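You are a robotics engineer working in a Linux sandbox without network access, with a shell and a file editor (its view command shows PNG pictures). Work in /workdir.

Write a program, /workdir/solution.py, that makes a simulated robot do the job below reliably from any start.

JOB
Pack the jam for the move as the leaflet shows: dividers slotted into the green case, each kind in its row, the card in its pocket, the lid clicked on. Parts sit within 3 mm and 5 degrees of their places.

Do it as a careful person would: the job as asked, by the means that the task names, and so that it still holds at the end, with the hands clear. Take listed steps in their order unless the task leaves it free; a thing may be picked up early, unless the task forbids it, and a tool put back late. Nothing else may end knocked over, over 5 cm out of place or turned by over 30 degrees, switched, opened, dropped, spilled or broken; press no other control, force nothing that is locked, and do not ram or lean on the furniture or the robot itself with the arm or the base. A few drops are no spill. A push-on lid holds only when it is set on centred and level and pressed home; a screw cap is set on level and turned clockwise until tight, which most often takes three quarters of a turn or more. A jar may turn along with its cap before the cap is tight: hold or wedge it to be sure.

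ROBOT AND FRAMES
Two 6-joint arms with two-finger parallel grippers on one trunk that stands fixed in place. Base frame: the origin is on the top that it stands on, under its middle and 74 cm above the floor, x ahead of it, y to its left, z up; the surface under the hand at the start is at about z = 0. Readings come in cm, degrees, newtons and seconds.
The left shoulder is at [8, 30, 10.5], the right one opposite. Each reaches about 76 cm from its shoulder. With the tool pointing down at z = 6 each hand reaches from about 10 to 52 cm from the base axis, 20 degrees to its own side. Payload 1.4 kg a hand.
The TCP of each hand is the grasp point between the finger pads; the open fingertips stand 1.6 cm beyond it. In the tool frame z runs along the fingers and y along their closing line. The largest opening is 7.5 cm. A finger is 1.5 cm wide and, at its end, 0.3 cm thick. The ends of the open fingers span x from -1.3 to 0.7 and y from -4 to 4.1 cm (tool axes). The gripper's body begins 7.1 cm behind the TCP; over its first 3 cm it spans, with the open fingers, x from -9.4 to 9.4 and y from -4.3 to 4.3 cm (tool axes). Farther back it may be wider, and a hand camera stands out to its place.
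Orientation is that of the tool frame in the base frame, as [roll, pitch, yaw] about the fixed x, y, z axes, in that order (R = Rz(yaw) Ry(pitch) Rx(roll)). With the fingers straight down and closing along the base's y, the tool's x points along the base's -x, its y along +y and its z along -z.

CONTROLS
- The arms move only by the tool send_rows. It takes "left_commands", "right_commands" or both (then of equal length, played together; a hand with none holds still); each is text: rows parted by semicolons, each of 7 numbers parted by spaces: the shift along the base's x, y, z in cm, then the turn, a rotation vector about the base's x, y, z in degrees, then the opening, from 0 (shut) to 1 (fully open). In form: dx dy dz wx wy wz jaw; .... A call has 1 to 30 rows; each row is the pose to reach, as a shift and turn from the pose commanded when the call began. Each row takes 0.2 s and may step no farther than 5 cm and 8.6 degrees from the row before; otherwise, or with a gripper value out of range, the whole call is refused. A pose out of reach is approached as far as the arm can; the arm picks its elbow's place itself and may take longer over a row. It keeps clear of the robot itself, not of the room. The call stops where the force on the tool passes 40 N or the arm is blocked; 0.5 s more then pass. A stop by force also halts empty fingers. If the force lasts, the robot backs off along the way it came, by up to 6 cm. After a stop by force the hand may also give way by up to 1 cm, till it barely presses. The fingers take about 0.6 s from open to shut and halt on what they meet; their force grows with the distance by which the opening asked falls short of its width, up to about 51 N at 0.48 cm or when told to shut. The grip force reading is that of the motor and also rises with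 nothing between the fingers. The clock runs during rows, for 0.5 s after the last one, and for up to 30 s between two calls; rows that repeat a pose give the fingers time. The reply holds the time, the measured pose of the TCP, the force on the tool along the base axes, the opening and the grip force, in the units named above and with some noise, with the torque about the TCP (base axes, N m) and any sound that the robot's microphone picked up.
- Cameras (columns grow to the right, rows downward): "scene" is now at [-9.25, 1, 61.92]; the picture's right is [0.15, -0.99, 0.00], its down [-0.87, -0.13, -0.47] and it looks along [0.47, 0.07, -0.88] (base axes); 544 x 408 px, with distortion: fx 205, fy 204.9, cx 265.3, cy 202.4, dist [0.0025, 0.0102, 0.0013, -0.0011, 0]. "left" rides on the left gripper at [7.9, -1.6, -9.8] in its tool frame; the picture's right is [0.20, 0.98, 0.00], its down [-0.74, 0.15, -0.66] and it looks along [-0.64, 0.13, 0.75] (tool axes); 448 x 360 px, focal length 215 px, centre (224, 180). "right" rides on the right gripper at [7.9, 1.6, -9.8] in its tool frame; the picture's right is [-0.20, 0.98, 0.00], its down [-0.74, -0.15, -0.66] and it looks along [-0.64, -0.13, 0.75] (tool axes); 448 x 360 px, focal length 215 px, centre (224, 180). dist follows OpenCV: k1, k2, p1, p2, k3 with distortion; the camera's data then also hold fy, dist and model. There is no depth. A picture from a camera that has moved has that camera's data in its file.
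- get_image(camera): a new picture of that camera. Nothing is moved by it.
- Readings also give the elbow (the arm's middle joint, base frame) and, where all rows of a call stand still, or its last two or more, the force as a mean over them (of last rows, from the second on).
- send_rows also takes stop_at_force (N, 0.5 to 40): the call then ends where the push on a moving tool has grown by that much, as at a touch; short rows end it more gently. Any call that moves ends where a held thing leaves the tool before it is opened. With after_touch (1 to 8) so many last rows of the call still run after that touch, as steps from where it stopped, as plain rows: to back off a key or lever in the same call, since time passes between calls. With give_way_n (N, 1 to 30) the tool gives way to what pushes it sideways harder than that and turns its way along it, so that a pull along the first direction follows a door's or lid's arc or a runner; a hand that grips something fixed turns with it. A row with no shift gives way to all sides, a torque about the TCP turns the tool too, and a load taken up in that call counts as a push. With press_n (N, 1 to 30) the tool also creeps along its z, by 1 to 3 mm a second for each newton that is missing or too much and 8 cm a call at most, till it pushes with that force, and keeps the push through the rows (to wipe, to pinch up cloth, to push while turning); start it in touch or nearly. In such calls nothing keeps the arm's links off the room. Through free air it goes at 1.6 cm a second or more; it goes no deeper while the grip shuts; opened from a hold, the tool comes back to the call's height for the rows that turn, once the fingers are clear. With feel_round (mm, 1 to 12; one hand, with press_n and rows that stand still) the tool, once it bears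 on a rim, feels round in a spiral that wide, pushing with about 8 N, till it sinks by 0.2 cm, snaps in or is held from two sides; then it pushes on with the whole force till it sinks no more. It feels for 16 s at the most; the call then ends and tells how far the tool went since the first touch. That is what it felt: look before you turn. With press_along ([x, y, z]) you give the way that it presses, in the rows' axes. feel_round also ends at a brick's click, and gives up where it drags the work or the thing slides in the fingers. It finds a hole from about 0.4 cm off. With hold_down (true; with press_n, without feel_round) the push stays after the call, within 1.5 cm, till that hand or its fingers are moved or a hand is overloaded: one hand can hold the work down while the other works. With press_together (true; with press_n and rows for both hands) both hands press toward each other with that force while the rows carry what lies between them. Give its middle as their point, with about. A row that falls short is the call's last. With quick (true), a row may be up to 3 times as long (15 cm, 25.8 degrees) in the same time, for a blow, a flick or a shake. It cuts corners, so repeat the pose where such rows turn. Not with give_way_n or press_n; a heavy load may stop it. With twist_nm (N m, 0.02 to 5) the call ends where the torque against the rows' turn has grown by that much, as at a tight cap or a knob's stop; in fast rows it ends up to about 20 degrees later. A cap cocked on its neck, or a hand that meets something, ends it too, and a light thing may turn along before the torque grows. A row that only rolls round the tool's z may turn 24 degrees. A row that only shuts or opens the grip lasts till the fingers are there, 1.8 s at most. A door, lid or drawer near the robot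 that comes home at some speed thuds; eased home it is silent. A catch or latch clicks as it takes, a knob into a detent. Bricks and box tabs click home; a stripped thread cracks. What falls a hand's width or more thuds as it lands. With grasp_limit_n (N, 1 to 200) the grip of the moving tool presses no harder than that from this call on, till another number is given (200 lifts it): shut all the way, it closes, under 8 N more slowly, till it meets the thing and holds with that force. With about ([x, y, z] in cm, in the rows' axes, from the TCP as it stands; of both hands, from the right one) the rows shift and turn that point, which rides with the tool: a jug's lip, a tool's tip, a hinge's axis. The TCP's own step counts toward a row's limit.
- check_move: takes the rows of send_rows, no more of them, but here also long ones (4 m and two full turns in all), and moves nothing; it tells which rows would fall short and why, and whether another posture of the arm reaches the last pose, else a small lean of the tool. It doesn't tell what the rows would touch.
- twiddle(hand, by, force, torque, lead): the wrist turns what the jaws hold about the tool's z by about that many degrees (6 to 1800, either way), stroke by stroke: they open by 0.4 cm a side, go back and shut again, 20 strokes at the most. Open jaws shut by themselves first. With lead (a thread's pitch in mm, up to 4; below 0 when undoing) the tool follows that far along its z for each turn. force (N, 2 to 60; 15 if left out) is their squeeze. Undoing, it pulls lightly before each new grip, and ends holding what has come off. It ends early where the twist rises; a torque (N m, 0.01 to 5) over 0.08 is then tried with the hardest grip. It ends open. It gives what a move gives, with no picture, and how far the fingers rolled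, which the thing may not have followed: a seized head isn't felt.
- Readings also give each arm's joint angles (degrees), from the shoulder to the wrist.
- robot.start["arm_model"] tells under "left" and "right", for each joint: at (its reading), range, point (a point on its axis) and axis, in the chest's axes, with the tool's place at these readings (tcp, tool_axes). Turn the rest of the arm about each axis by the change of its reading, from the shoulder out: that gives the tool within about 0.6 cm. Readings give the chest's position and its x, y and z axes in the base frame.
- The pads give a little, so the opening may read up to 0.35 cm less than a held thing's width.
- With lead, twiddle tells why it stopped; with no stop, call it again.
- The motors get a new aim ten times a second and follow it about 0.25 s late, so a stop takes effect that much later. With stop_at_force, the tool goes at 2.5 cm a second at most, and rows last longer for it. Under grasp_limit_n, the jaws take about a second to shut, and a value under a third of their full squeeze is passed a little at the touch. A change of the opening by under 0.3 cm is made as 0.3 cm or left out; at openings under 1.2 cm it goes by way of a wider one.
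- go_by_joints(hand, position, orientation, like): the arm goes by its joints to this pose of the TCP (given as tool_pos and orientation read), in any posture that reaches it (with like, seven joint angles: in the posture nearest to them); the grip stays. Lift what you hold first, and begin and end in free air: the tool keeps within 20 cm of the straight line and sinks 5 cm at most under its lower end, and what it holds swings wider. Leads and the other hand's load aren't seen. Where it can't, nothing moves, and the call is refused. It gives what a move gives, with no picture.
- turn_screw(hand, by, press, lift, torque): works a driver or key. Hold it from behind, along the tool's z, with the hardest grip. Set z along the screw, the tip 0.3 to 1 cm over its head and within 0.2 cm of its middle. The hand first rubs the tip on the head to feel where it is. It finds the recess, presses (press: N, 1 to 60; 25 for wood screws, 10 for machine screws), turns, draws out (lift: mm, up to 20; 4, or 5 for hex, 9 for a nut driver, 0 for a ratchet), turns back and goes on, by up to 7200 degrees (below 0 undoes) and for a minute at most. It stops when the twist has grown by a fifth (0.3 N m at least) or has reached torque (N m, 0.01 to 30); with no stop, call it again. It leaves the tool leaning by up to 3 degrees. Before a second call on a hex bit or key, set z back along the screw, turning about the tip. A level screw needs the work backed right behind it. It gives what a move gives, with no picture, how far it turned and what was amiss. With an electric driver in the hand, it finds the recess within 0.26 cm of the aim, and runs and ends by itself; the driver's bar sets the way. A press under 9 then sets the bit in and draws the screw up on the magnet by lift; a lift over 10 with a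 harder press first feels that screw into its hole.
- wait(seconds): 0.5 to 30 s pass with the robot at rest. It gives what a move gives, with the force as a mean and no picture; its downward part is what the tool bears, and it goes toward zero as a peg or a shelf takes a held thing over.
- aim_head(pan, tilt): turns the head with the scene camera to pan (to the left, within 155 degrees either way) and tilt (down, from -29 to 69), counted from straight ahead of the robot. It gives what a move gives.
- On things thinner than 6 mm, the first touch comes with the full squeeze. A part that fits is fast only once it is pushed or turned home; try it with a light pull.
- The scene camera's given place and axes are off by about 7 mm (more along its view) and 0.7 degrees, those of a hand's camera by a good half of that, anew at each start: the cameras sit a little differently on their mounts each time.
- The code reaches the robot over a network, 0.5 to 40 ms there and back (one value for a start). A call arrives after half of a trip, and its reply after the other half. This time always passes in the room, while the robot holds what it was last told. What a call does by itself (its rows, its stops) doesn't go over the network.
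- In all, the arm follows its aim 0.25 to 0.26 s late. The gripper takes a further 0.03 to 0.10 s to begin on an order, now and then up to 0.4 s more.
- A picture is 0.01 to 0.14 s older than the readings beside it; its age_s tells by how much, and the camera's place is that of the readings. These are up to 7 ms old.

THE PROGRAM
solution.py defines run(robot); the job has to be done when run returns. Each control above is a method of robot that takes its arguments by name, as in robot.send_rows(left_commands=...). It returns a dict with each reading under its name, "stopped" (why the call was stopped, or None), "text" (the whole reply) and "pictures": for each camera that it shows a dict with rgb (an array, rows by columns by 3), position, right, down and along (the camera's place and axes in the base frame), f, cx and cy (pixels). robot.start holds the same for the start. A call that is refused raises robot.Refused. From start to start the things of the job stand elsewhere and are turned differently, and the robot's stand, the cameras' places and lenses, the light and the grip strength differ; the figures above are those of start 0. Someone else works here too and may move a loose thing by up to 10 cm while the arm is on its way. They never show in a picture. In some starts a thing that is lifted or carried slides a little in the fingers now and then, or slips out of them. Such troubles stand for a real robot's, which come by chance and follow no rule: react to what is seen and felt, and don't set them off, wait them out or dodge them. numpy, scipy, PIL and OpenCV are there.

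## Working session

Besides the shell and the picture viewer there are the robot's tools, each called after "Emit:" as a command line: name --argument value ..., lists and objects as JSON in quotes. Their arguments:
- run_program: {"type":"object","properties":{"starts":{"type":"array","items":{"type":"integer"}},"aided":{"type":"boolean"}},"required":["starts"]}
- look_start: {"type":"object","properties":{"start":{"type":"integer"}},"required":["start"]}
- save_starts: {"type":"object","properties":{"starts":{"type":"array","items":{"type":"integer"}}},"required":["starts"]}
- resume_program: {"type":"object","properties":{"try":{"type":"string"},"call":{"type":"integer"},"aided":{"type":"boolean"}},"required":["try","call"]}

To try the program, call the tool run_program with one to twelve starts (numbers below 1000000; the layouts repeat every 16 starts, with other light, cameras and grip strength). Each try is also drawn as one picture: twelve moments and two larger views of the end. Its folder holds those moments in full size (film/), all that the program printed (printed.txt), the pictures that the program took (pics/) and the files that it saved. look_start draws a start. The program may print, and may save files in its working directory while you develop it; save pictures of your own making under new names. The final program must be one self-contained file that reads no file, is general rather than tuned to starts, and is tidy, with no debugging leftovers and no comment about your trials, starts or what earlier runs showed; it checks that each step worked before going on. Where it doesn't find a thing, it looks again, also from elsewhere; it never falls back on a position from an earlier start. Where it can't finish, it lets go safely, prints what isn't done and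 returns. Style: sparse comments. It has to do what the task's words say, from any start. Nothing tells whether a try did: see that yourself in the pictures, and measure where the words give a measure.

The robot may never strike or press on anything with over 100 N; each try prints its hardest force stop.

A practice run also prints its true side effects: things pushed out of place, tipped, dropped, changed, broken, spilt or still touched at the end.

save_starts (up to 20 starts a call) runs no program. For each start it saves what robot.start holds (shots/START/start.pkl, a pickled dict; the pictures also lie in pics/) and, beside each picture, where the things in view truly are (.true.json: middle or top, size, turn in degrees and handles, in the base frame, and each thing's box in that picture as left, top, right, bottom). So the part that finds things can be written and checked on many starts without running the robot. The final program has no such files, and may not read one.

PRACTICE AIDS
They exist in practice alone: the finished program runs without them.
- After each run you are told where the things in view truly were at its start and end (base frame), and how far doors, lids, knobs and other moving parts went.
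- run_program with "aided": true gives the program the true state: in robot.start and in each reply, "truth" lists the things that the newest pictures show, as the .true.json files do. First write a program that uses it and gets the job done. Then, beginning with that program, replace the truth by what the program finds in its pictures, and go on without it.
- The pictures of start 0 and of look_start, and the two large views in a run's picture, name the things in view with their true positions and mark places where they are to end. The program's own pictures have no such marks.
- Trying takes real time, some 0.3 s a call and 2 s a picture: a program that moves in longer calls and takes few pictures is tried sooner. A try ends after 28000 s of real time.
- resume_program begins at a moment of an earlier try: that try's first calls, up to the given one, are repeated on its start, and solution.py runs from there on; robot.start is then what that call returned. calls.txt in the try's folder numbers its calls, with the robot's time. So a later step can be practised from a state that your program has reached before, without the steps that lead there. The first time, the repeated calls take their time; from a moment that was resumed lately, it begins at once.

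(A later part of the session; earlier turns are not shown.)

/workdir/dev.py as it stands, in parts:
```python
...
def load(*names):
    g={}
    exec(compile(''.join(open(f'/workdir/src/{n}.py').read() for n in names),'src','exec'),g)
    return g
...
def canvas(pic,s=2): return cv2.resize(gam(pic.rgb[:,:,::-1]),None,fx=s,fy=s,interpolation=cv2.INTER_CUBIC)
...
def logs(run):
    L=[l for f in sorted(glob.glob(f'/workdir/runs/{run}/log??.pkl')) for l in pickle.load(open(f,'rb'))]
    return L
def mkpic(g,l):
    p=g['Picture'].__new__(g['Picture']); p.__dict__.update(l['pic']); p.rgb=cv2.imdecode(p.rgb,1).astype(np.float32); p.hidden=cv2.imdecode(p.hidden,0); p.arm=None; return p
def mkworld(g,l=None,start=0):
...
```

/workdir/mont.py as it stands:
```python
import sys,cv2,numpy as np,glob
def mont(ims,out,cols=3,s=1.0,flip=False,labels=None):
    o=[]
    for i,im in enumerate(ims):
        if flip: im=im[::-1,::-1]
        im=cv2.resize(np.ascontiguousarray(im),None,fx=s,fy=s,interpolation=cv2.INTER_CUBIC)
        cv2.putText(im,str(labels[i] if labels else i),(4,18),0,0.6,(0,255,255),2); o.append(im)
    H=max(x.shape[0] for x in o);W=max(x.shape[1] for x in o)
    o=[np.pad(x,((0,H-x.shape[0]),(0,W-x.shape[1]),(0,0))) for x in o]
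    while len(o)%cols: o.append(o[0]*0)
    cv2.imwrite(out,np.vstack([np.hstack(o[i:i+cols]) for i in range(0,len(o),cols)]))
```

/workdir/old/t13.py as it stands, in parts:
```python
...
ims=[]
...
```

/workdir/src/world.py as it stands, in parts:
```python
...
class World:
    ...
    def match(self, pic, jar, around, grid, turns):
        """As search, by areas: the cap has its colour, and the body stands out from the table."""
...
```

```bash
cd /workdir; for s in 7 9 11; do echo "== $s"; cat runs/020_start$s/printed.txt | head -20; awk '/FAKE MOVE/{f=1} f{print; n++} n>32{exit}' runs/020_start$s/debug.txt | cut -c1-200; done
```

```text
== 7
FAKE MOVE 84 rack 5
TROUBLE 162 the white divider does not go in
TROUBLE 235 the white divider does not go in
TROUBLE 312 the white divider does not go in
TROUBLE 377 the white divider does not go in
GIVE UP the white divider does not go in
drop from [ 16.55 -12.2    1.15]
DROP 456 right white divider [ 16.69 -12.19   0.  ] pad [ 15.97 -13.54   4.63]
FINAL  w11 b1802 w1144 b2096 f3070 cj467 cj2245 cj2822 pj230 pj1361 pj2380 fj127 fj2062 fj1691 c4018

END t=758/1345
FAKE MOVE 84 rack 5
  87 see rack [-0.03 -0.01 -0.06  0.33  0.18  0.24] [-0.09 -0.08 -0.3 ] 0.33/111
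  87 see rack [-0.02 -0.   -0.02  0.1   0.06 -0.01] [ 0.98 -0.14 -2.78] 0.46/165
  89 see rack [ 0.02 -0.02 -0.04  0.05 -0.02 -0.  ] [-0.03  0.04  0.09] 0.43/141
  89 see rack [-0.   -0.   -0.02  0.14  0.02 -0.  ] [1.37 0.2  0.19] 0.53/162
  settle 0.12 lift -0.48 [0. 0. 0.]
  92 see rack [-0.02  0.   -0.01  0.18  0.03 -0.  ] [ 0.08 -0.   -0.07] 0.56/180
  settle 0.11 lift -0.58 [0. 0. 0.]
  96 refit white divider [ 0.   -0.    0.01  0.04  0.03  0.02] 0.49/33 z 8.05 | true [16.56  0.72 10.2 ] err [-0.08  2.44 -0.05] yaw -0.5 tilt 0.0/0.3
 PUT 96 width 0.23
  98 see case [-0.08 -0.02 -0.02 -0.34 -0.18 -0.01] [ 0.03 -0.02 -0.01] 0.89/277
  98 refit white divider [ 0.25  0.   -0.01 -0.01  0.07 -0.01] 0.65/42 z 8.03 | true [-2.49 -3.11 10.2 ] err [-2.51  0.   -0.03] yaw -0.3 tilt 1.0/0.3
  settle 0.06 lift -1.32 [0. 0. 0.]
  101 see case [-0.05 -0.01 -0.04 -0.12 -0.36 -0.01] [-0.02 -0.04 -0.05] 0.85/235
  101 refit white divider [ 0.05  0.   -0.   -0.01  0.2  -0.01] 0.72/46 z 5.67 | true [-2.19 -3.03  7.9 ] err [-2.28  0.03  0.03] yaw -0.0 tilt 0.0/0.1
  settle 0.05 lift 0.48 [ 0.06 -0.07 -0.02]
  106 see case [-0.04 -0.02 -0.03 -0.13 -0.19  0.01] [-0.01 -0.01 -0.08] 0.86/239
  106 refit white divider [ 0.01  0.   -0.01 -0.01  0.21 -0.01] 0.72/47 z 5.76 | true [-2.18 -2.93  8.  ] err [-2.22  0.08  0.04] yaw -0.0 tilt 0.0/0.1
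  settle 0.03 lift 0.36 [0.07 0.06 0.04]
  112 see case [-0.02 -0.   -0.02 -0.15 -0.3  -0.01] [-0.01 -0.03 -0.02] 0.86/237
  112 refit white divider [-0.01  0.02 -0.03 -0.    0.18 -0.05] 0.71/46 z 5.76 | true [-2.28 -2.82  8.1 ] err [-2.31  0.04  0.14] yaw -0.0 tilt 3.0/0.2
  settle 0.02 lift 0.00 [0.06 0.02 0.02]
  115 see case [-0.03 -0.03 -0.02 -0.19 -0.2  -0.11] [-0.01  0.01  0.08] 0.88/243
  115 refit white divider [ 0.02  0.02 -0.04 -0.01  0.14 -0.06] 0.70/45 z 5.80 | true [-2.28 -2.92  8.2 ] err [-2.3   0.03  0.2 ] yaw -0.8 tilt 3.0/0.1
  settle 0.03 lift 0.00 [0.06 0.02 0.02]
  119 see case [-0.01  0.01 -0.03 -0.06 -0.25  0.09] [-0.   -0.04 -0.15] 0.87/243
  119 refit white divider [-0.07  0.06 -0.08  0.02  0.08 -0.08] 0.39/25 z 5.83 | true [-2.69 -3.11  9.3 ] err [-2.66 -0.02  1.27] yaw -0.3 tilt 20.0/0.2
  settle 0.05 lift -0.16 [0.06 0.02 0.02]
  121 see case [-0.02 -0.03 -0.01 -0.12 -0.16 -0.09] [-0.01  0.02  0.05] 0.86/240
  121 refit white divider [-0.    0.05 -0.07  0.02  0.13 -0.05] 0.38/24 z 5.86 | true [-2.59 -3.01  9.3 ] err [-2.59  0.1   1.24] yaw -0.0 tilt 20.0/0.1
  settle 0.04 lift -0.16 [0.06 0.02 0.02]
  125 see case [ 0.    0.   -0.02 -0.1  -0.22  0.02] [-0.01 -0.02 -0.05] 0.86/237
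  125 refit white divider [ 0.15  0.06 -0.09  0.02 -0.06 -0.08] 0.48/30 z 5.79 | true [-2.38 -2.82  9.2 ] err [-2.62  0.06  1.21] yaw -0.9 tilt 20.0/0.2
== 9
FAKE MOVE 86 rack 5
TROUBLE 177 the white divider does not go in
TROUBLE 251 the white divider does not go in
TROUBLE 323 the white divider does not go in
TROUBLE 401 the white divider does not go in
GIVE UP the white divider does not go in
drop from [15.04  9.06  1.68]
DROP 479 left white divider [15.03  9.08  0.  ] pad [14.32 10.3   4.9 ]
FINAL  w5 b1666 w1274 b1966 f3315 cj4196 cj3950 cj2883 pj863 pj3449 fj1723 fj2563 fj3600 c4244

END t=772/1350
FAKE MOVE 86 rack 5
  89 see rack [ 0.35 -0.17 -0.05 -0.34  0.05  0.71] [ 0.17  0.06 -0.4 ] 0.31/114
  89 see rack [-0.02 -0.   -0.06  0.14  0.22 -0.  ] [ 2.03  0.29 -2.66] 0.59/230
  91 see rack [-0.   -0.01 -0.03  0.05  0.06  0.01] [ 0.04  0.02 -0.02] 0.55/217
  settle 0.09 lift -1.01 [0. 0. 0.]
  93 see rack [ 0.    0.01 -0.03  0.11  0.04 -0.02] [ 0.01 -0.02  0.03] 0.53/200
  settle 0.11 lift -1.09 [0. 0. 0.]
  96 refit white divider [ 0.    0.    0.   -0.    0.01 -0.01] 0.23/15 z 8.04 | true [ 4.32 17.93 10.1 ] err [-2.86 -0.05 -0.14] yaw 0.1 tilt 0.0/0.2
 PUT 96 width 0.23
  98 see case [-0.07 -0.03  0.06  0.32  0.1   0.04] [-0.04  0.08  0.01] 0.89/300
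  98 refit white divider [ 0.    0.   -0.01  0.04 -0.01 -0.  ] 0.34/22 z 8.00 | true [-2.84 -3.05 10.2 ] err [-2.77 -0.04 -0.  ] yaw -0.5 tilt 0.0/0.2
  settle 0.10 lift -0.98 [0. 0. 0.]
  101 see case [-0.01 -0.03  0.    0.13 -0.09  0.03] [-0.04  0.05  0.  ] 0.96/318
  101 refit white divider [ 0.04  0.   -0.01  0.04 -0.03  0.  ] 0.34/22 z 5.73 | true [-2.84 -3.15  7.9 ] err [-2.83 -0.1  -0.03] yaw 0.1 tilt 0.0/0.1
  settle 0.04 lift 0.46 [ 0.02 -0.03  0.04]
  104 see case [-0.01 -0.01  0.03  0.18 -0.   -0.03] [0.   0.02 0.03] 0.92/306
  104 refit white divider [ 0.06  0.   -0.01  0.04 -0.03  0.  ] 0.38/25 z 5.77 | true [-2.74 -3.05  7.9 ] err [-2.77 -0.09 -0.07] yaw 0.1 tilt 0.0/0.1
  settle 0.04 lift 0.46 [ 0.02 -0.03  0.04]
  107 see case [-0.01 -0.   -0.    0.19 -0.04 -0.07] [-0.01  0.03  0.09] 0.95/317
  107 refit white divider [ 0.05 -0.   -0.03  0.05 -0.06  0.03] 0.34/22 z 6.11 | true [-2.94 -3.05  8.4 ] err [-2.87 -0.07  0.09] yaw -0.5 tilt 2.0/0.5
  settle 0.13 lift 0.07 [-0.02 -0.1   0.05]
  112 see case [ 0.    0.   -0.01  0.18 -0.01  0.06] [-0.01 -0.01 -0.06] 0.93/309
  112 refit white divider [-0.03 -0.01 -0.04  0.05 -0.04  0.03] 0.39/26 z 5.76 | true [-2.74 -3.05  8.  ] err [-2.85 -0.11  0.04] yaw -0.2 tilt 1.0/0.3
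  settle 0.09 lift 0.19 [ 0.01 -0.02  0.03]
  119 see case [-0.   -0.    0.02  0.11 -0.03 -0.01] [ 0.    0.01 -0.  ] 0.95/314
  119 refit white divider [ 0.   -0.01 -0.04  0.05 -0.06  0.04] 0.35/23 z 5.97 | true [-2.85 -3.35  8.3 ] err [-2.9  -0.06  0.13] yaw -0.1 tilt 3.0/0.5
  settle 0.07 lift -0.28 [ 0.11 -0.08  0.07]
  124 see case [-0.01 -0.02  0.02  0.06 -0.   -0.04] [0.   0.03 0.03] 0.94/311
  124 refit white divider [ 0.01 -0.01 -0.04  0.04 -0.06  0.03] 0.36/24 z 5.90 | true [-2.84 -3.15  8.2 ] err [-2.82 -0.06  0.1 ] yaw -0.0 tilt 3.0/0.2
  settle 0.03 lift 0.49 [ 0.01 -0.08  0.02]
  129 see case [ 0.01  0.02 -0.04  0.21 -0.02  0.05] [-0.02 -0.04 -0.02] 0.94/313
  129 refit white divider [-0.01 -0.01 -0.04  0.03 -0.04  0.03] 0.38/25 z 5.84 | true [-2.74 -3.05  8.2 ] err [-2.9  -0.18  0.16] yaw 0.0 tilt 3.0/0.1
  settle 0.06 lift -0.20 [ 0.   -0.02  0.03]
== 11
FAKE MOVE 88 rack 5
STOP 100 stopped in row 15 (right hand): the held thing left the tool; the comm
drop from [30.95 -6.06  8.05]
DROP 100 right white divider [30.96 -6.06  0.  ] pad [31.02 -7.44 11.27]
TROUBLE 100 the white divider slipped out of the fingers
TROUBLE 124 the white divider is not found
TROUBLE 148 the white divider is not found
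TROUBLE 172 the white divider is not found
GIVE UP the white divider is not found
FINAL  w6 b2129 w501/22 b2332 f2839 cj324 cj2441 cj1929 pj2704 pj930 pj2051 fj1896 fj1251 fj1798 c4635

END t=334/428
FAKE MOVE 88 rack 5
  91 see rack [-0.77 -0.13 -0.48  1.    3.59 -0.12] [-0.09 -0.54 -0.33] 0.24/90
  91 see rack [-0.01 -0.   -0.   -0.02  0.16  0.02] [ 1.99 -1.39 -2.56] 0.46/166
  93 see rack [ 0.02 -0.   -0.   -0.04  0.03 -0.  ] [-0.05 -0.    0.08] 0.44/143
  93 see rack [0.01 0.   0.02 0.2  0.16 0.02] [2.92 1.82 0.13] 0.92/249
  settle 0.13 lift 0.86 [0. 0. 0.]
  96 see rack [0.   0.02 0.02 0.23 0.05 0.02] [ 0.   -0.04 -0.17] 0.91/298
  settle 0.05 lift -0.73 [0. 0. 0.]
  99 refit white divider [ 0.07 -0.01  0.02  0.    0.05  0.04] 0.94/62 z 8.13 | true [20.15 -9.55 10.4 ] err [0.16 0.36 0.07] yaw 0.5 tilt 0.0/0.2
 PUT 99 width 0.2
STOP 100 stopped in row 15 (right hand): the held thing left the tool; the comm
drop from [30.95 -6.06  8.05]
DROP 100 right white divider [30.96 -6.06  0.  ] pad [31.02 -7.44 11.27]
TROUBLE 100 the white divider slipped out of the fingers
 CKPT 100
 SURVEY [ 43. -30. -13. -53.]  0.6/-2 1.0/-0 0.7/-1 0.6/ 0.5/ 0.7/ 0.5/ 0.7/ 0.9/ 0.5/ 0.4/ 0.8/
 SURVEY [ 43. -30. -13. -53.]  0.6/-2 1.0/-0 0.7/-1 0.6/ 0.5/ 0.7/ 0.5/ 0.7/ 0.9/ 0.5/ 0.4/ 0.8/
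 SURVEY [ 43. -30. -13. -53.]  0.6/-2 1.0/-0 0.7/-1 0.6/ 0.5/ 0.7/ 0.5/ 0.7/ 0.9/ 0.5/ 0.4/ 0.8/
TROUBLE 124 the white divider is not found
 CKPT 124
 SURVEY [ 43. -30. -13. -53.]  0.6/-2 1.0/-0 0.7/-1 0.6/ 0.5/ 0.7/ 0.5/ 0.7/ 0.9/ 0.5/ 0.4/ 0.8/
 SURVEY [ 43. -30. -13. -53.]  0.6/-2 1.0/-0 0.7/-1 0.6/ 0.5/ 0.7/ 0.5/ 0.7/ 0.9/ 0.5/ 0.4/ 0.8/
 SURVEY [ 43. -30. -13. -53.]  0.6/-2 1.0/-0 0.7/-1 0.6/ 0.5/ 0.7/ 0.5/ 0.7/ 0.9/ 0.5/ 0.4/ 0.8/
TROUBLE 148 the white divider is not found
 CKPT 148
 SURVEY [ 43. -30. -13. -53.]  0.6/-2 1.0/-0 0.7/-1 0.6/ 0.5/ 0.7/ 0.5/ 0.7/ 0.9/ 0.5/ 0.4/ 0.8/
 SURVEY [ 43. -30. -13. -53.]  0.6/-2 1.0/-0 0.7/-1 0.6/ 0.5/ 0.7/ 0.5/ 0.7/ 0.9/ 0.5/ 0.4/ 0.8/
 SURVEY [ 43. -30. -13. -53.]  0.6/-2 1.0/-0 0.7/-1 0.6/ 0.5/ 0.7/ 0.5/ 0.7/ 0.9/ 0.5/ 0.4/ 0.8/
TROUBLE 172 the white divider is not found
 CKPT 172
 SURVEY [ 43. -30. -13. -53.]  0.6/-2 1.0/-0 0.7/-1 0.6/ 0.5/ 0.7/ 0.5/ 0.7/ 0.9/ 0.5/ 0.4/ 0.8/
 SURVEY [ 43. -30. -13. -53.]  0.6/-2 1.0/-0 0.7/-1 0.6/ 0.5/ 0.7/ 0.5/ 0.7/ 0.9/ 0.5/ 0.4/ 0.8/
 SURVEY [ 43. -30. -13. -53.]  0.6/-2 1.0/-0 0.7/-1 0.6/ 0.5/ 0.7/ 0.5/ 0.7/ 0.9/ 0.5/ 0.4/ 0.8/
```

```bash
cd /workdir; for d in runs/*; do n=$(grep -c "^ PUT" $d/debug.txt); echo "$d puts=$n $(grep -E '^(DROP|SLID|drop from)' $d/debug.txt | cut -c1-110 | tr '\n' ';')"; done; ls old; tail -3 runs/020_start11/calls.txt | cut -c1-200; sed -n 95,102p runs/020_start11/calls.txt | cut -c1-160
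```

```text
runs/003_start6 puts= 
runs/004_start6 puts= 
runs/005_start0 puts= 
runs/005_start5 puts= 
runs/005_start7 puts= 
runs/005_start9 puts= 
runs/008_start12 puts= 
runs/008_start6 puts= 
runs/009_start12 puts= 
runs/010_start14 puts= 
runs/011_start0 puts= 
runs/011_start9 puts= 
runs/012_start0 puts= 
runs/012_start12 puts= 
runs/013_start0 puts= 
runs/013_start3 puts= 
runs/014_start3 puts= 
runs/015_start1 puts=10 
runs/015_start2 puts=8 
runs/015_start3 puts=15 
runs/015_start4 puts=17 
runs/015_start5 puts=11 
runs/015_start6 puts=15 
runs/017_start2 puts=10 
runs/017_start9 puts=13 
runs/018_start2 puts=15 
runs/018_start6 puts=18 drop from [ 35.96 -29.59  11.4 ];DROP 537 right lid [ 35.98 -29.63   0.  ] pad [ 36.04 -29.66  15.9 ];
runs/018_start9 puts=15 
runs/019_start10 puts=15 drop from [ 45.19 -41.86   8.56];DROP 531 right lid [ 45.15 -41.84   0.  ] pad [ 45.15 -41.81  13.1 ];
runs/019_start11 puts=10 
runs/019_start12 puts=16 
runs/019_start13 puts=15 drop from [36.13 17.19  6.33];DROP 311 left peach jar [36.11 17.2   0.  ] pad [36.22 17.17 12.61];
runs/019_start14 puts=15 
runs/019_start15 puts=15 
runs/019_start7 puts=8 
runs/019_start8 puts=15 
runs/020_start11 puts=2 drop from [30.95 -6.06  8.05];DROP 100 right white divider [30.96 -6.06  0.  ] pad [31.02 -7.44 11.27];
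runs/020_start7 puts=7 drop from [ 16.55 -12.2    1.15];DROP 456 right white divider [ 16.69 -12.19   0.  ] pad [ 15.97 -13.54   4.63];
runs/020_start9 puts=7 drop from [15.04  9.06  1.68];DROP 479 left white divider [15.03  9.08  0.  ] pad [14.32 10.3   4.9 ];
ex0.py
ex1.py
ex2.py
fing.pkl
fits.pkl
fits2.pkl
kin_old.py
src_015
src_017
src_018
src_019
src_020
t1.py
t10.py
t11.py
t12.py
t13.py
t14.py
t15.py
t2.py
t3.py
t4.py
t5.py
t6.py
t7.py
t8.py
t9.py
vis_old.py
202 332.7 s get_image
203 334.3 s aim_head
204 334.3 s get_image
95 136.7 s send_rows
96 136.7 s get_image
97 137.9 s send_rows
98 139.6 s send_rows
99 139.6 s get_image
100 143.3 s send_rows
101 146.8 s send_rows
102 150.2 s send_rowsgrep: runs/003_start6/debug.txt: No such file or directory
grep: runs/003_start6/debug.txt: No such file or directory
grep: runs/004_start6/debug.txt: No such file or directory
grep: runs/004_start6/debug.txt: No such file or directory
grep: runs/005_start0/debug.txt: No such file or directory
grep: runs/005_start0/debug.txt: No such file or directory
grep: runs/005_start5/debug.txt: No such file or directory
grep: runs/005_start5/debug.txt: No such file or directory
grep: runs/005_start7/debug.txt: No such file or directory
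grep: runs/005_start7/debug.txt: No such file or directory
grep: runs/005_start9/debug.txt: No such file or directory
grep: runs/005_start9/debug.txt: No such file or directory
grep: runs/008_start12/debug.txt: No such file or directory
grep: runs/008_start12/debug.txt: No such file or directory
grep: runs/008_start6/debug.txt: No such file or directory
grep: runs/008_start6/debug.txt: No such file or directory
grep: runs/009_start12/debug.txt: No such file or directory
grep: runs/009_start12/debug.txt: No such file or directory
grep: runs/010_start14/debug.txt: No such file or directory
grep: runs/010_start14/debug.txt: No such file or directory
grep: runs/011_start0/debug.txt: No such file or directory
grep: runs/011_start0/debug.txt: No such file or directory
grep: runs/011_start9/debug.txt: No such file or directory
grep: runs/011_start9/debug.txt: No such file or directory
grep: runs/012_start0/debug.txt: No such file or directory
grep: runs/012_start0/debug.txt: No such file or directory
grep: runs/012_start12/debug.txt: No such file or directory
grep: runs/012_start12/debug.txt: No such file or directory
grep: runs/013_start0/debug.txt: No such file or directory
grep: runs/013_start0/debug.txt: No such file or directory
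grep: runs/013_start3/debug.txt: No such file or directory
grep: runs/013_start3/debug.txt: No such file or directory
grep: runs/014_start3/debug.txt: No such file or directory
grep: runs/014_start3/debug.txt: No such file or directory
```

View /workdir/runs/020_start11/film.png

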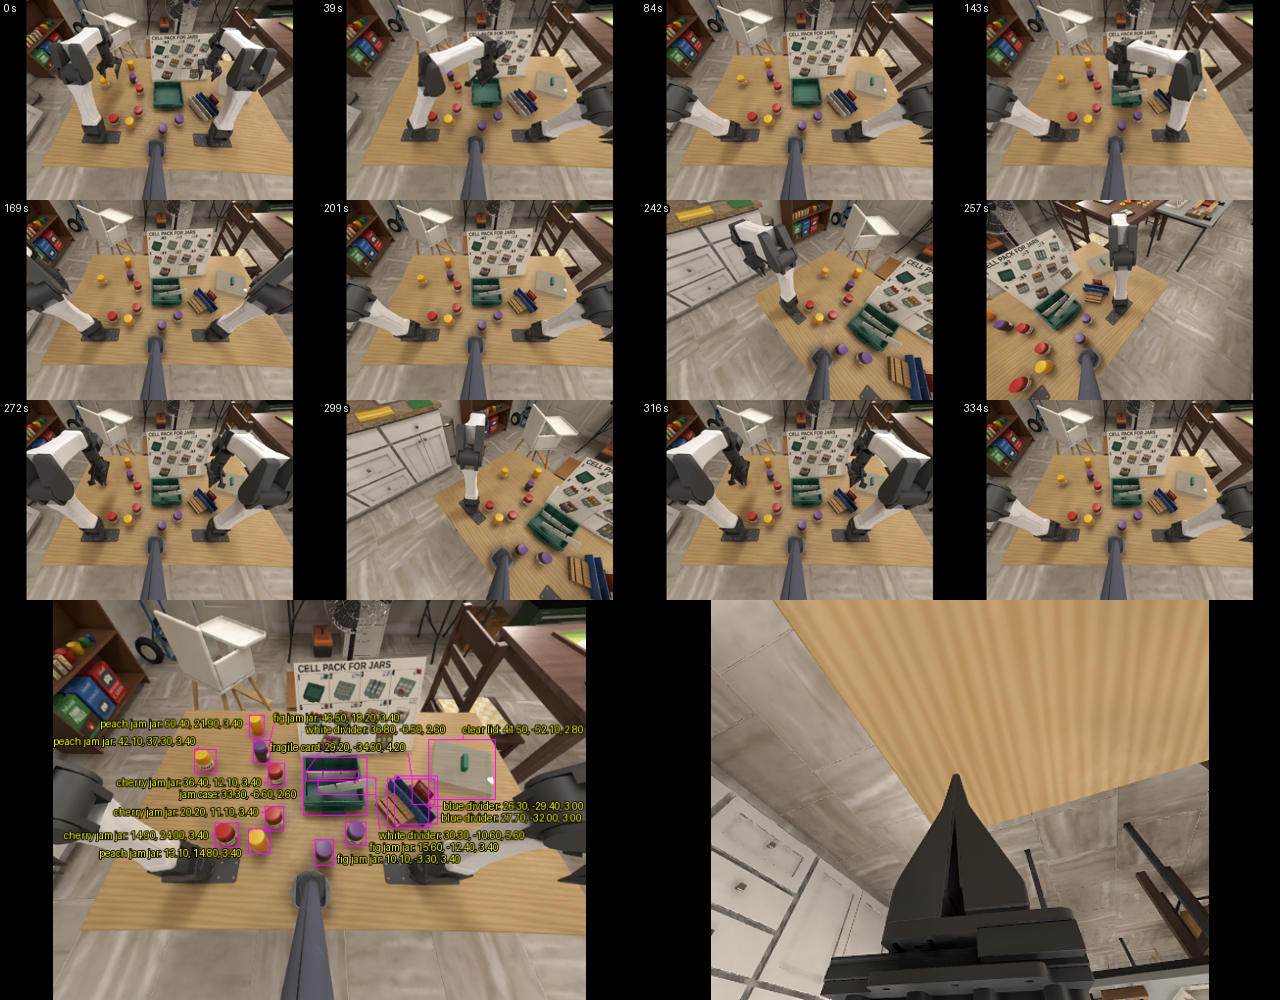

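```bash
cd /workdir; cat t13.py; python t13.py 2>&1 | tail -12; cat crop.py; python - <<'E'
from dev import *
L=logs('020_start11')
print([ (l['n'],l['tag']) for l in L if l['tag']!='scene'])
print([t for t in L[-1]['truth'] if 'divider' in t['name'] or 'card' in t['name']])
g=load('kin','vis','things','arm','world','survey','job'); w=mkworld(g); print(w.arms[0].chain.lo,w.arms[0].chain.hi)
E
```

```text
# moves of things on the table between pictures (mover), from logged truth
from dev import *
import os
for r in sys.argv[1:]:
    L=logs(r); seen=[]; k=r.split('start')[1]
    if os.path.exists(f'shots/{k}'): L=[dict(n=0,truth=json.load(open(f'shots/{k}/pics/000_{c}.true.json'))['things']) for c in('scene','left','right')]+L
    for l in L:
        for t in l['truth'] or []:
            c=np.array(t['centre']); 
            if (t['foot_top_z'][0]>0.1 and t['tilt']<30) or 'divider' in t['name'] or 'card' in t['name']: continue
            same=[s for s in seen if s[0]==t['name']]
            if not any(np.linalg.norm(s[1]-c)<.35 for s in same):
                if len(same)>=(3 if 'jar' in t['name'] else 1):
                    s=min(same,key=lambda s:np.linalg.norm(s[1]-c)); print(r,l['n'],t['name'],s[1],'(last %d)'%s[3],'->',c,s[2],t['yaw'],t['tilt'])
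                seen.append([t['name'],c,t['yaw'],l['n']])
            else: min(same,key=lambda s:np.linalg.norm(s[1]-c))[3]=l['n']
# crop.py run x,y,z key tag S n...  : crops round a point with the key image
from dev import *
g=load('kin','vis','things','arm','world','survey','job','dbg'); globals().update(g)
ims=[];lab=[]
for a in sys.argv[1:]:
    r,P,key,S,ns=a.split(':'); P=np.array(eval(P),float); S=int(S); L=logs(r)
    for l in ([l for l in L if l['tag']=='scene'][:int(ns[1:])] if ns[0]=='s' else [min(L,key=lambda l:abs(l['n']-int(n))) for n in ns.split(',')]):
        p=mkpic(g,l); u,v=p.pixels(P).astype(int)
        if not(0<u<p.size[0] and 0<v<p.size[1]): continue
        cut=lambda im:np.pad(im,((199,199),(199,199))+((0,0),)*(im.ndim-2),mode='edge')[v+199-S:v+199+S,u+199-S:u+199+S]
        c=cut(p.rgb); k=np.dstack([g[key](c)*255]*3); k[...,2]=np.maximum(k[...,2],cut(p.hidden)*90)
        ims.append(np.vstack([cv2.resize(x.astype(np.uint8),(170,170),interpolation=cv2.INTER_CUBIC) for x in (c[:,:,::-1],k)])); lab.append(l['n']); print(l['n'],c[S,S].astype(int),end=' ')
mont(ims,'v/a.png',9,1,labels=lab)
[(23, 'left'), (25, 'left'), (27, 'left'), (29, 'left'), (31, 'left'), (33, 'left'), (35, 'left'), (40, 'right'), (42, 'right'), (44, 'right'), (46, 'right'), (48, 'right'), (50, 'right'), (52, 'right'), (63, 'right'), (65, 'right'), (67, 'right'), (71, 'right'), (73, 'right'), (76, 'right'), (80, 'right'), (83, 'right'), (88, 'right'), (91, 'right'), (93, 'right'), (96, 'right'), (99, 'right')]
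[{'name': 'white divider', 'centre': [36.8, -6.5, 2.6], 'size': [17.2, 0.3, 4.4], 'yaw': -88.0, 'tilt': 0, 'foot_top_z': [0.4, 4.8]}, {'name': 'blue divider', 'centre': [26.3, -29.4, 3.0], 'size': [17.2, 0.3, 4.4], 'yaw': -151.0, 'tilt': 0, 'foot_top_z': [0.8, 5.2]}, {'name': 'white divider', 'centre': [30.3, -10.6, 5.6], 'size': [17.2, 0.3, 4.4], 'yaw': -93.0, 'tilt': 22, 'foot_top_z': [0.3, 10.9]}, {'name': 'blue divider', 'centre': [27.7, -32.0, 3.0], 'size': [17.2, 0.3, 4.4], 'yaw': -151.0, 'tilt': 0, 'foot_top_z': [0.8, 5.2]}, {'name': 'fragile card', 'centre': [29.2, -34.6, 4.2], 'size': [6.4, 0.3, 6.8], 'yaw': -151.0, 'tilt': 0, 'foot_top_z': [0.8, 7.6]}]
[-173.  -88.    2.  -88.  -88. -118.] [148. 118. 175.  88.  88. 118.]
```

```bash
cd /workdir; grep -n "PLAN\|PUT" runs/019_start8/debug.txt | head -12; python - <<'E'
import re,glob,collections,numpy as np
S=collections.defaultdict(list)
for f in glob.glob('/workdir/runs/019*/debug.txt'):
    for l in open(f):
        m=re.match(r'  (\d+) (see|refit) ([a-z ]+) \[.* (\d\.\d\d)/(\d+)',l)
        if m and int(m[1])>60: S[m[2],m[3]].append(float(m[4]))
for k,v in sorted(S.items()): print(k,len(v),np.percentile(v,[0,2,10,25,50,90]).round(2))
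E
```

```text
22:PLAN 1.2 right white divider (np.int64(0), np.int64(3)) t=85/129
29: PUT 71 width 0.23
46:PLAN 1.0 right white divider (np.int64(0), np.int64(3)) t=133/192
53: PUT 98 width 0.23
70:PLAN 1.2 right blue divider (np.int64(0), np.int64(3)) t=175/262
77: PUT 132 width 0.23
94:PLAN 1.6 right blue divider (np.int64(0), np.int64(3)) t=210/319
101: PUT 161 width 0.23
118:PLAN 1.0 right card (np.int64(0), np.int64(3)) t=234/364
125: PUT 185 width 0.19
142:PLAN 1.1 left cherry jar (np.int64(23), np.int64(6)) t=275/433
152: PUT 220 width 4.37
('refit', 'blue divider') 96 [0.75 0.78 0.85 0.92 0.95 1.  ]
('refit', 'card') 54 [0.6  0.66 0.71 0.76 0.84 0.89]
('refit', 'cherry jar') 187 [0.68 0.73 0.79 0.84 0.88 0.95]
('refit', 'fig jar') 142 [0.69 0.71 0.76 0.79 0.85 0.93]
('refit', 'lid') 36 [0.34 0.43 0.59 0.64 0.68 0.87]
('refit', 'peach jar') 158 [0.64 0.74 0.79 0.84 0.88 0.95]
('refit', 'white divider') 96 [0.72 0.74 0.92 0.96 0.98 1.  ]
('see', 'case') 668 [0.56 0.64 0.71 0.79 0.86 0.95]
('see', 'cherry jar') 73 [0.   0.78 0.82 0.84 0.89 0.95]
('see', 'fig jar') 81 [0.   0.   0.73 0.8  0.83 0.93]
('see', 'lid') 21 [0.79 0.81 0.84 0.91 0.97 0.99]
('see', 'peach jar') 86 [0.   0.   0.8  0.84 0.89 0.95]
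('see', 'rack') 120 [0.63 0.65 0.71 0.88 0.93 0.97]
```

```bash
cd /workdir; python t13.py 015_start{1,2,3,4,5,6} 017_start{2,9} 018_start{2,6,9} 019_start{7,8,10,11,12,13,14,15} 020_start11 2>&1 | cut -c1-150| tail -32; python - <<'E'
from dev import *
g=load('kin','vis','things','arm','world','survey','job')
L=logs('019_start8'); ims=[];lab=[]
print([l['n'] for l in L if 60<l['n']<225])
for n in (63,104,125,178,187,214):
    l=min(L,key=lambda l:abs(l['n']-n)); ims.append(canvas(mkpic(g,l),1.25)[:360]); lab.append(l['n'])
mont(ims,'v/a.png',3,1,labels=lab)
E
```

```text
015_start4 445 fig jam jar [28.1  5.3  3.4] (last 373) -> [19.  -5.6  3.4] 110.0 -63.0 1
015_start6 402 fig jam jar [45.8 14.1  3.4] (last 396) -> [40.9 10.6  2.5] -169.0 127.0 90
018_start2 412 peach jam jar [18.1  0.9  3.4] (last 327) -> [17.3 -8.3  3.4] -10.0 -54.0 0
018_start6 540 clear lid [ 39.6 -44.9   2.8] (last 492) -> [ 36.8 -27.6   3.9] 150.0 138.0 7
018_start9 572 clear lid [ 44.7 -22.8   2.8] (last 554) -> [ 15.  -12.9   5.5] -47.0 119.0 17
018_start9 588 clear lid [ 15.  -12.9   5.5] (last 584) -> [ 15.6 -12.7   5.5] 119.0 119.0 17
019_start14 23 peach jam jar [38.4 43.2  3.4] (last 18) -> [32.4 46.7  3.4] 165.0 164.0 0
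[62, 64, 66, 71, 74, 77, 80, 83, 88, 91, 93, 95, 98, 101, 104, 109, 116, 121, 124, 126, 128, 132, 134, 137, 142, 146, 151, 154, 156, 158, 161, 163, 166, 167, 170, 175, 178, 180, 182, 185, 188, 191, 196, 203, 208, 213, 215, 217, 220, 222, 224]
```

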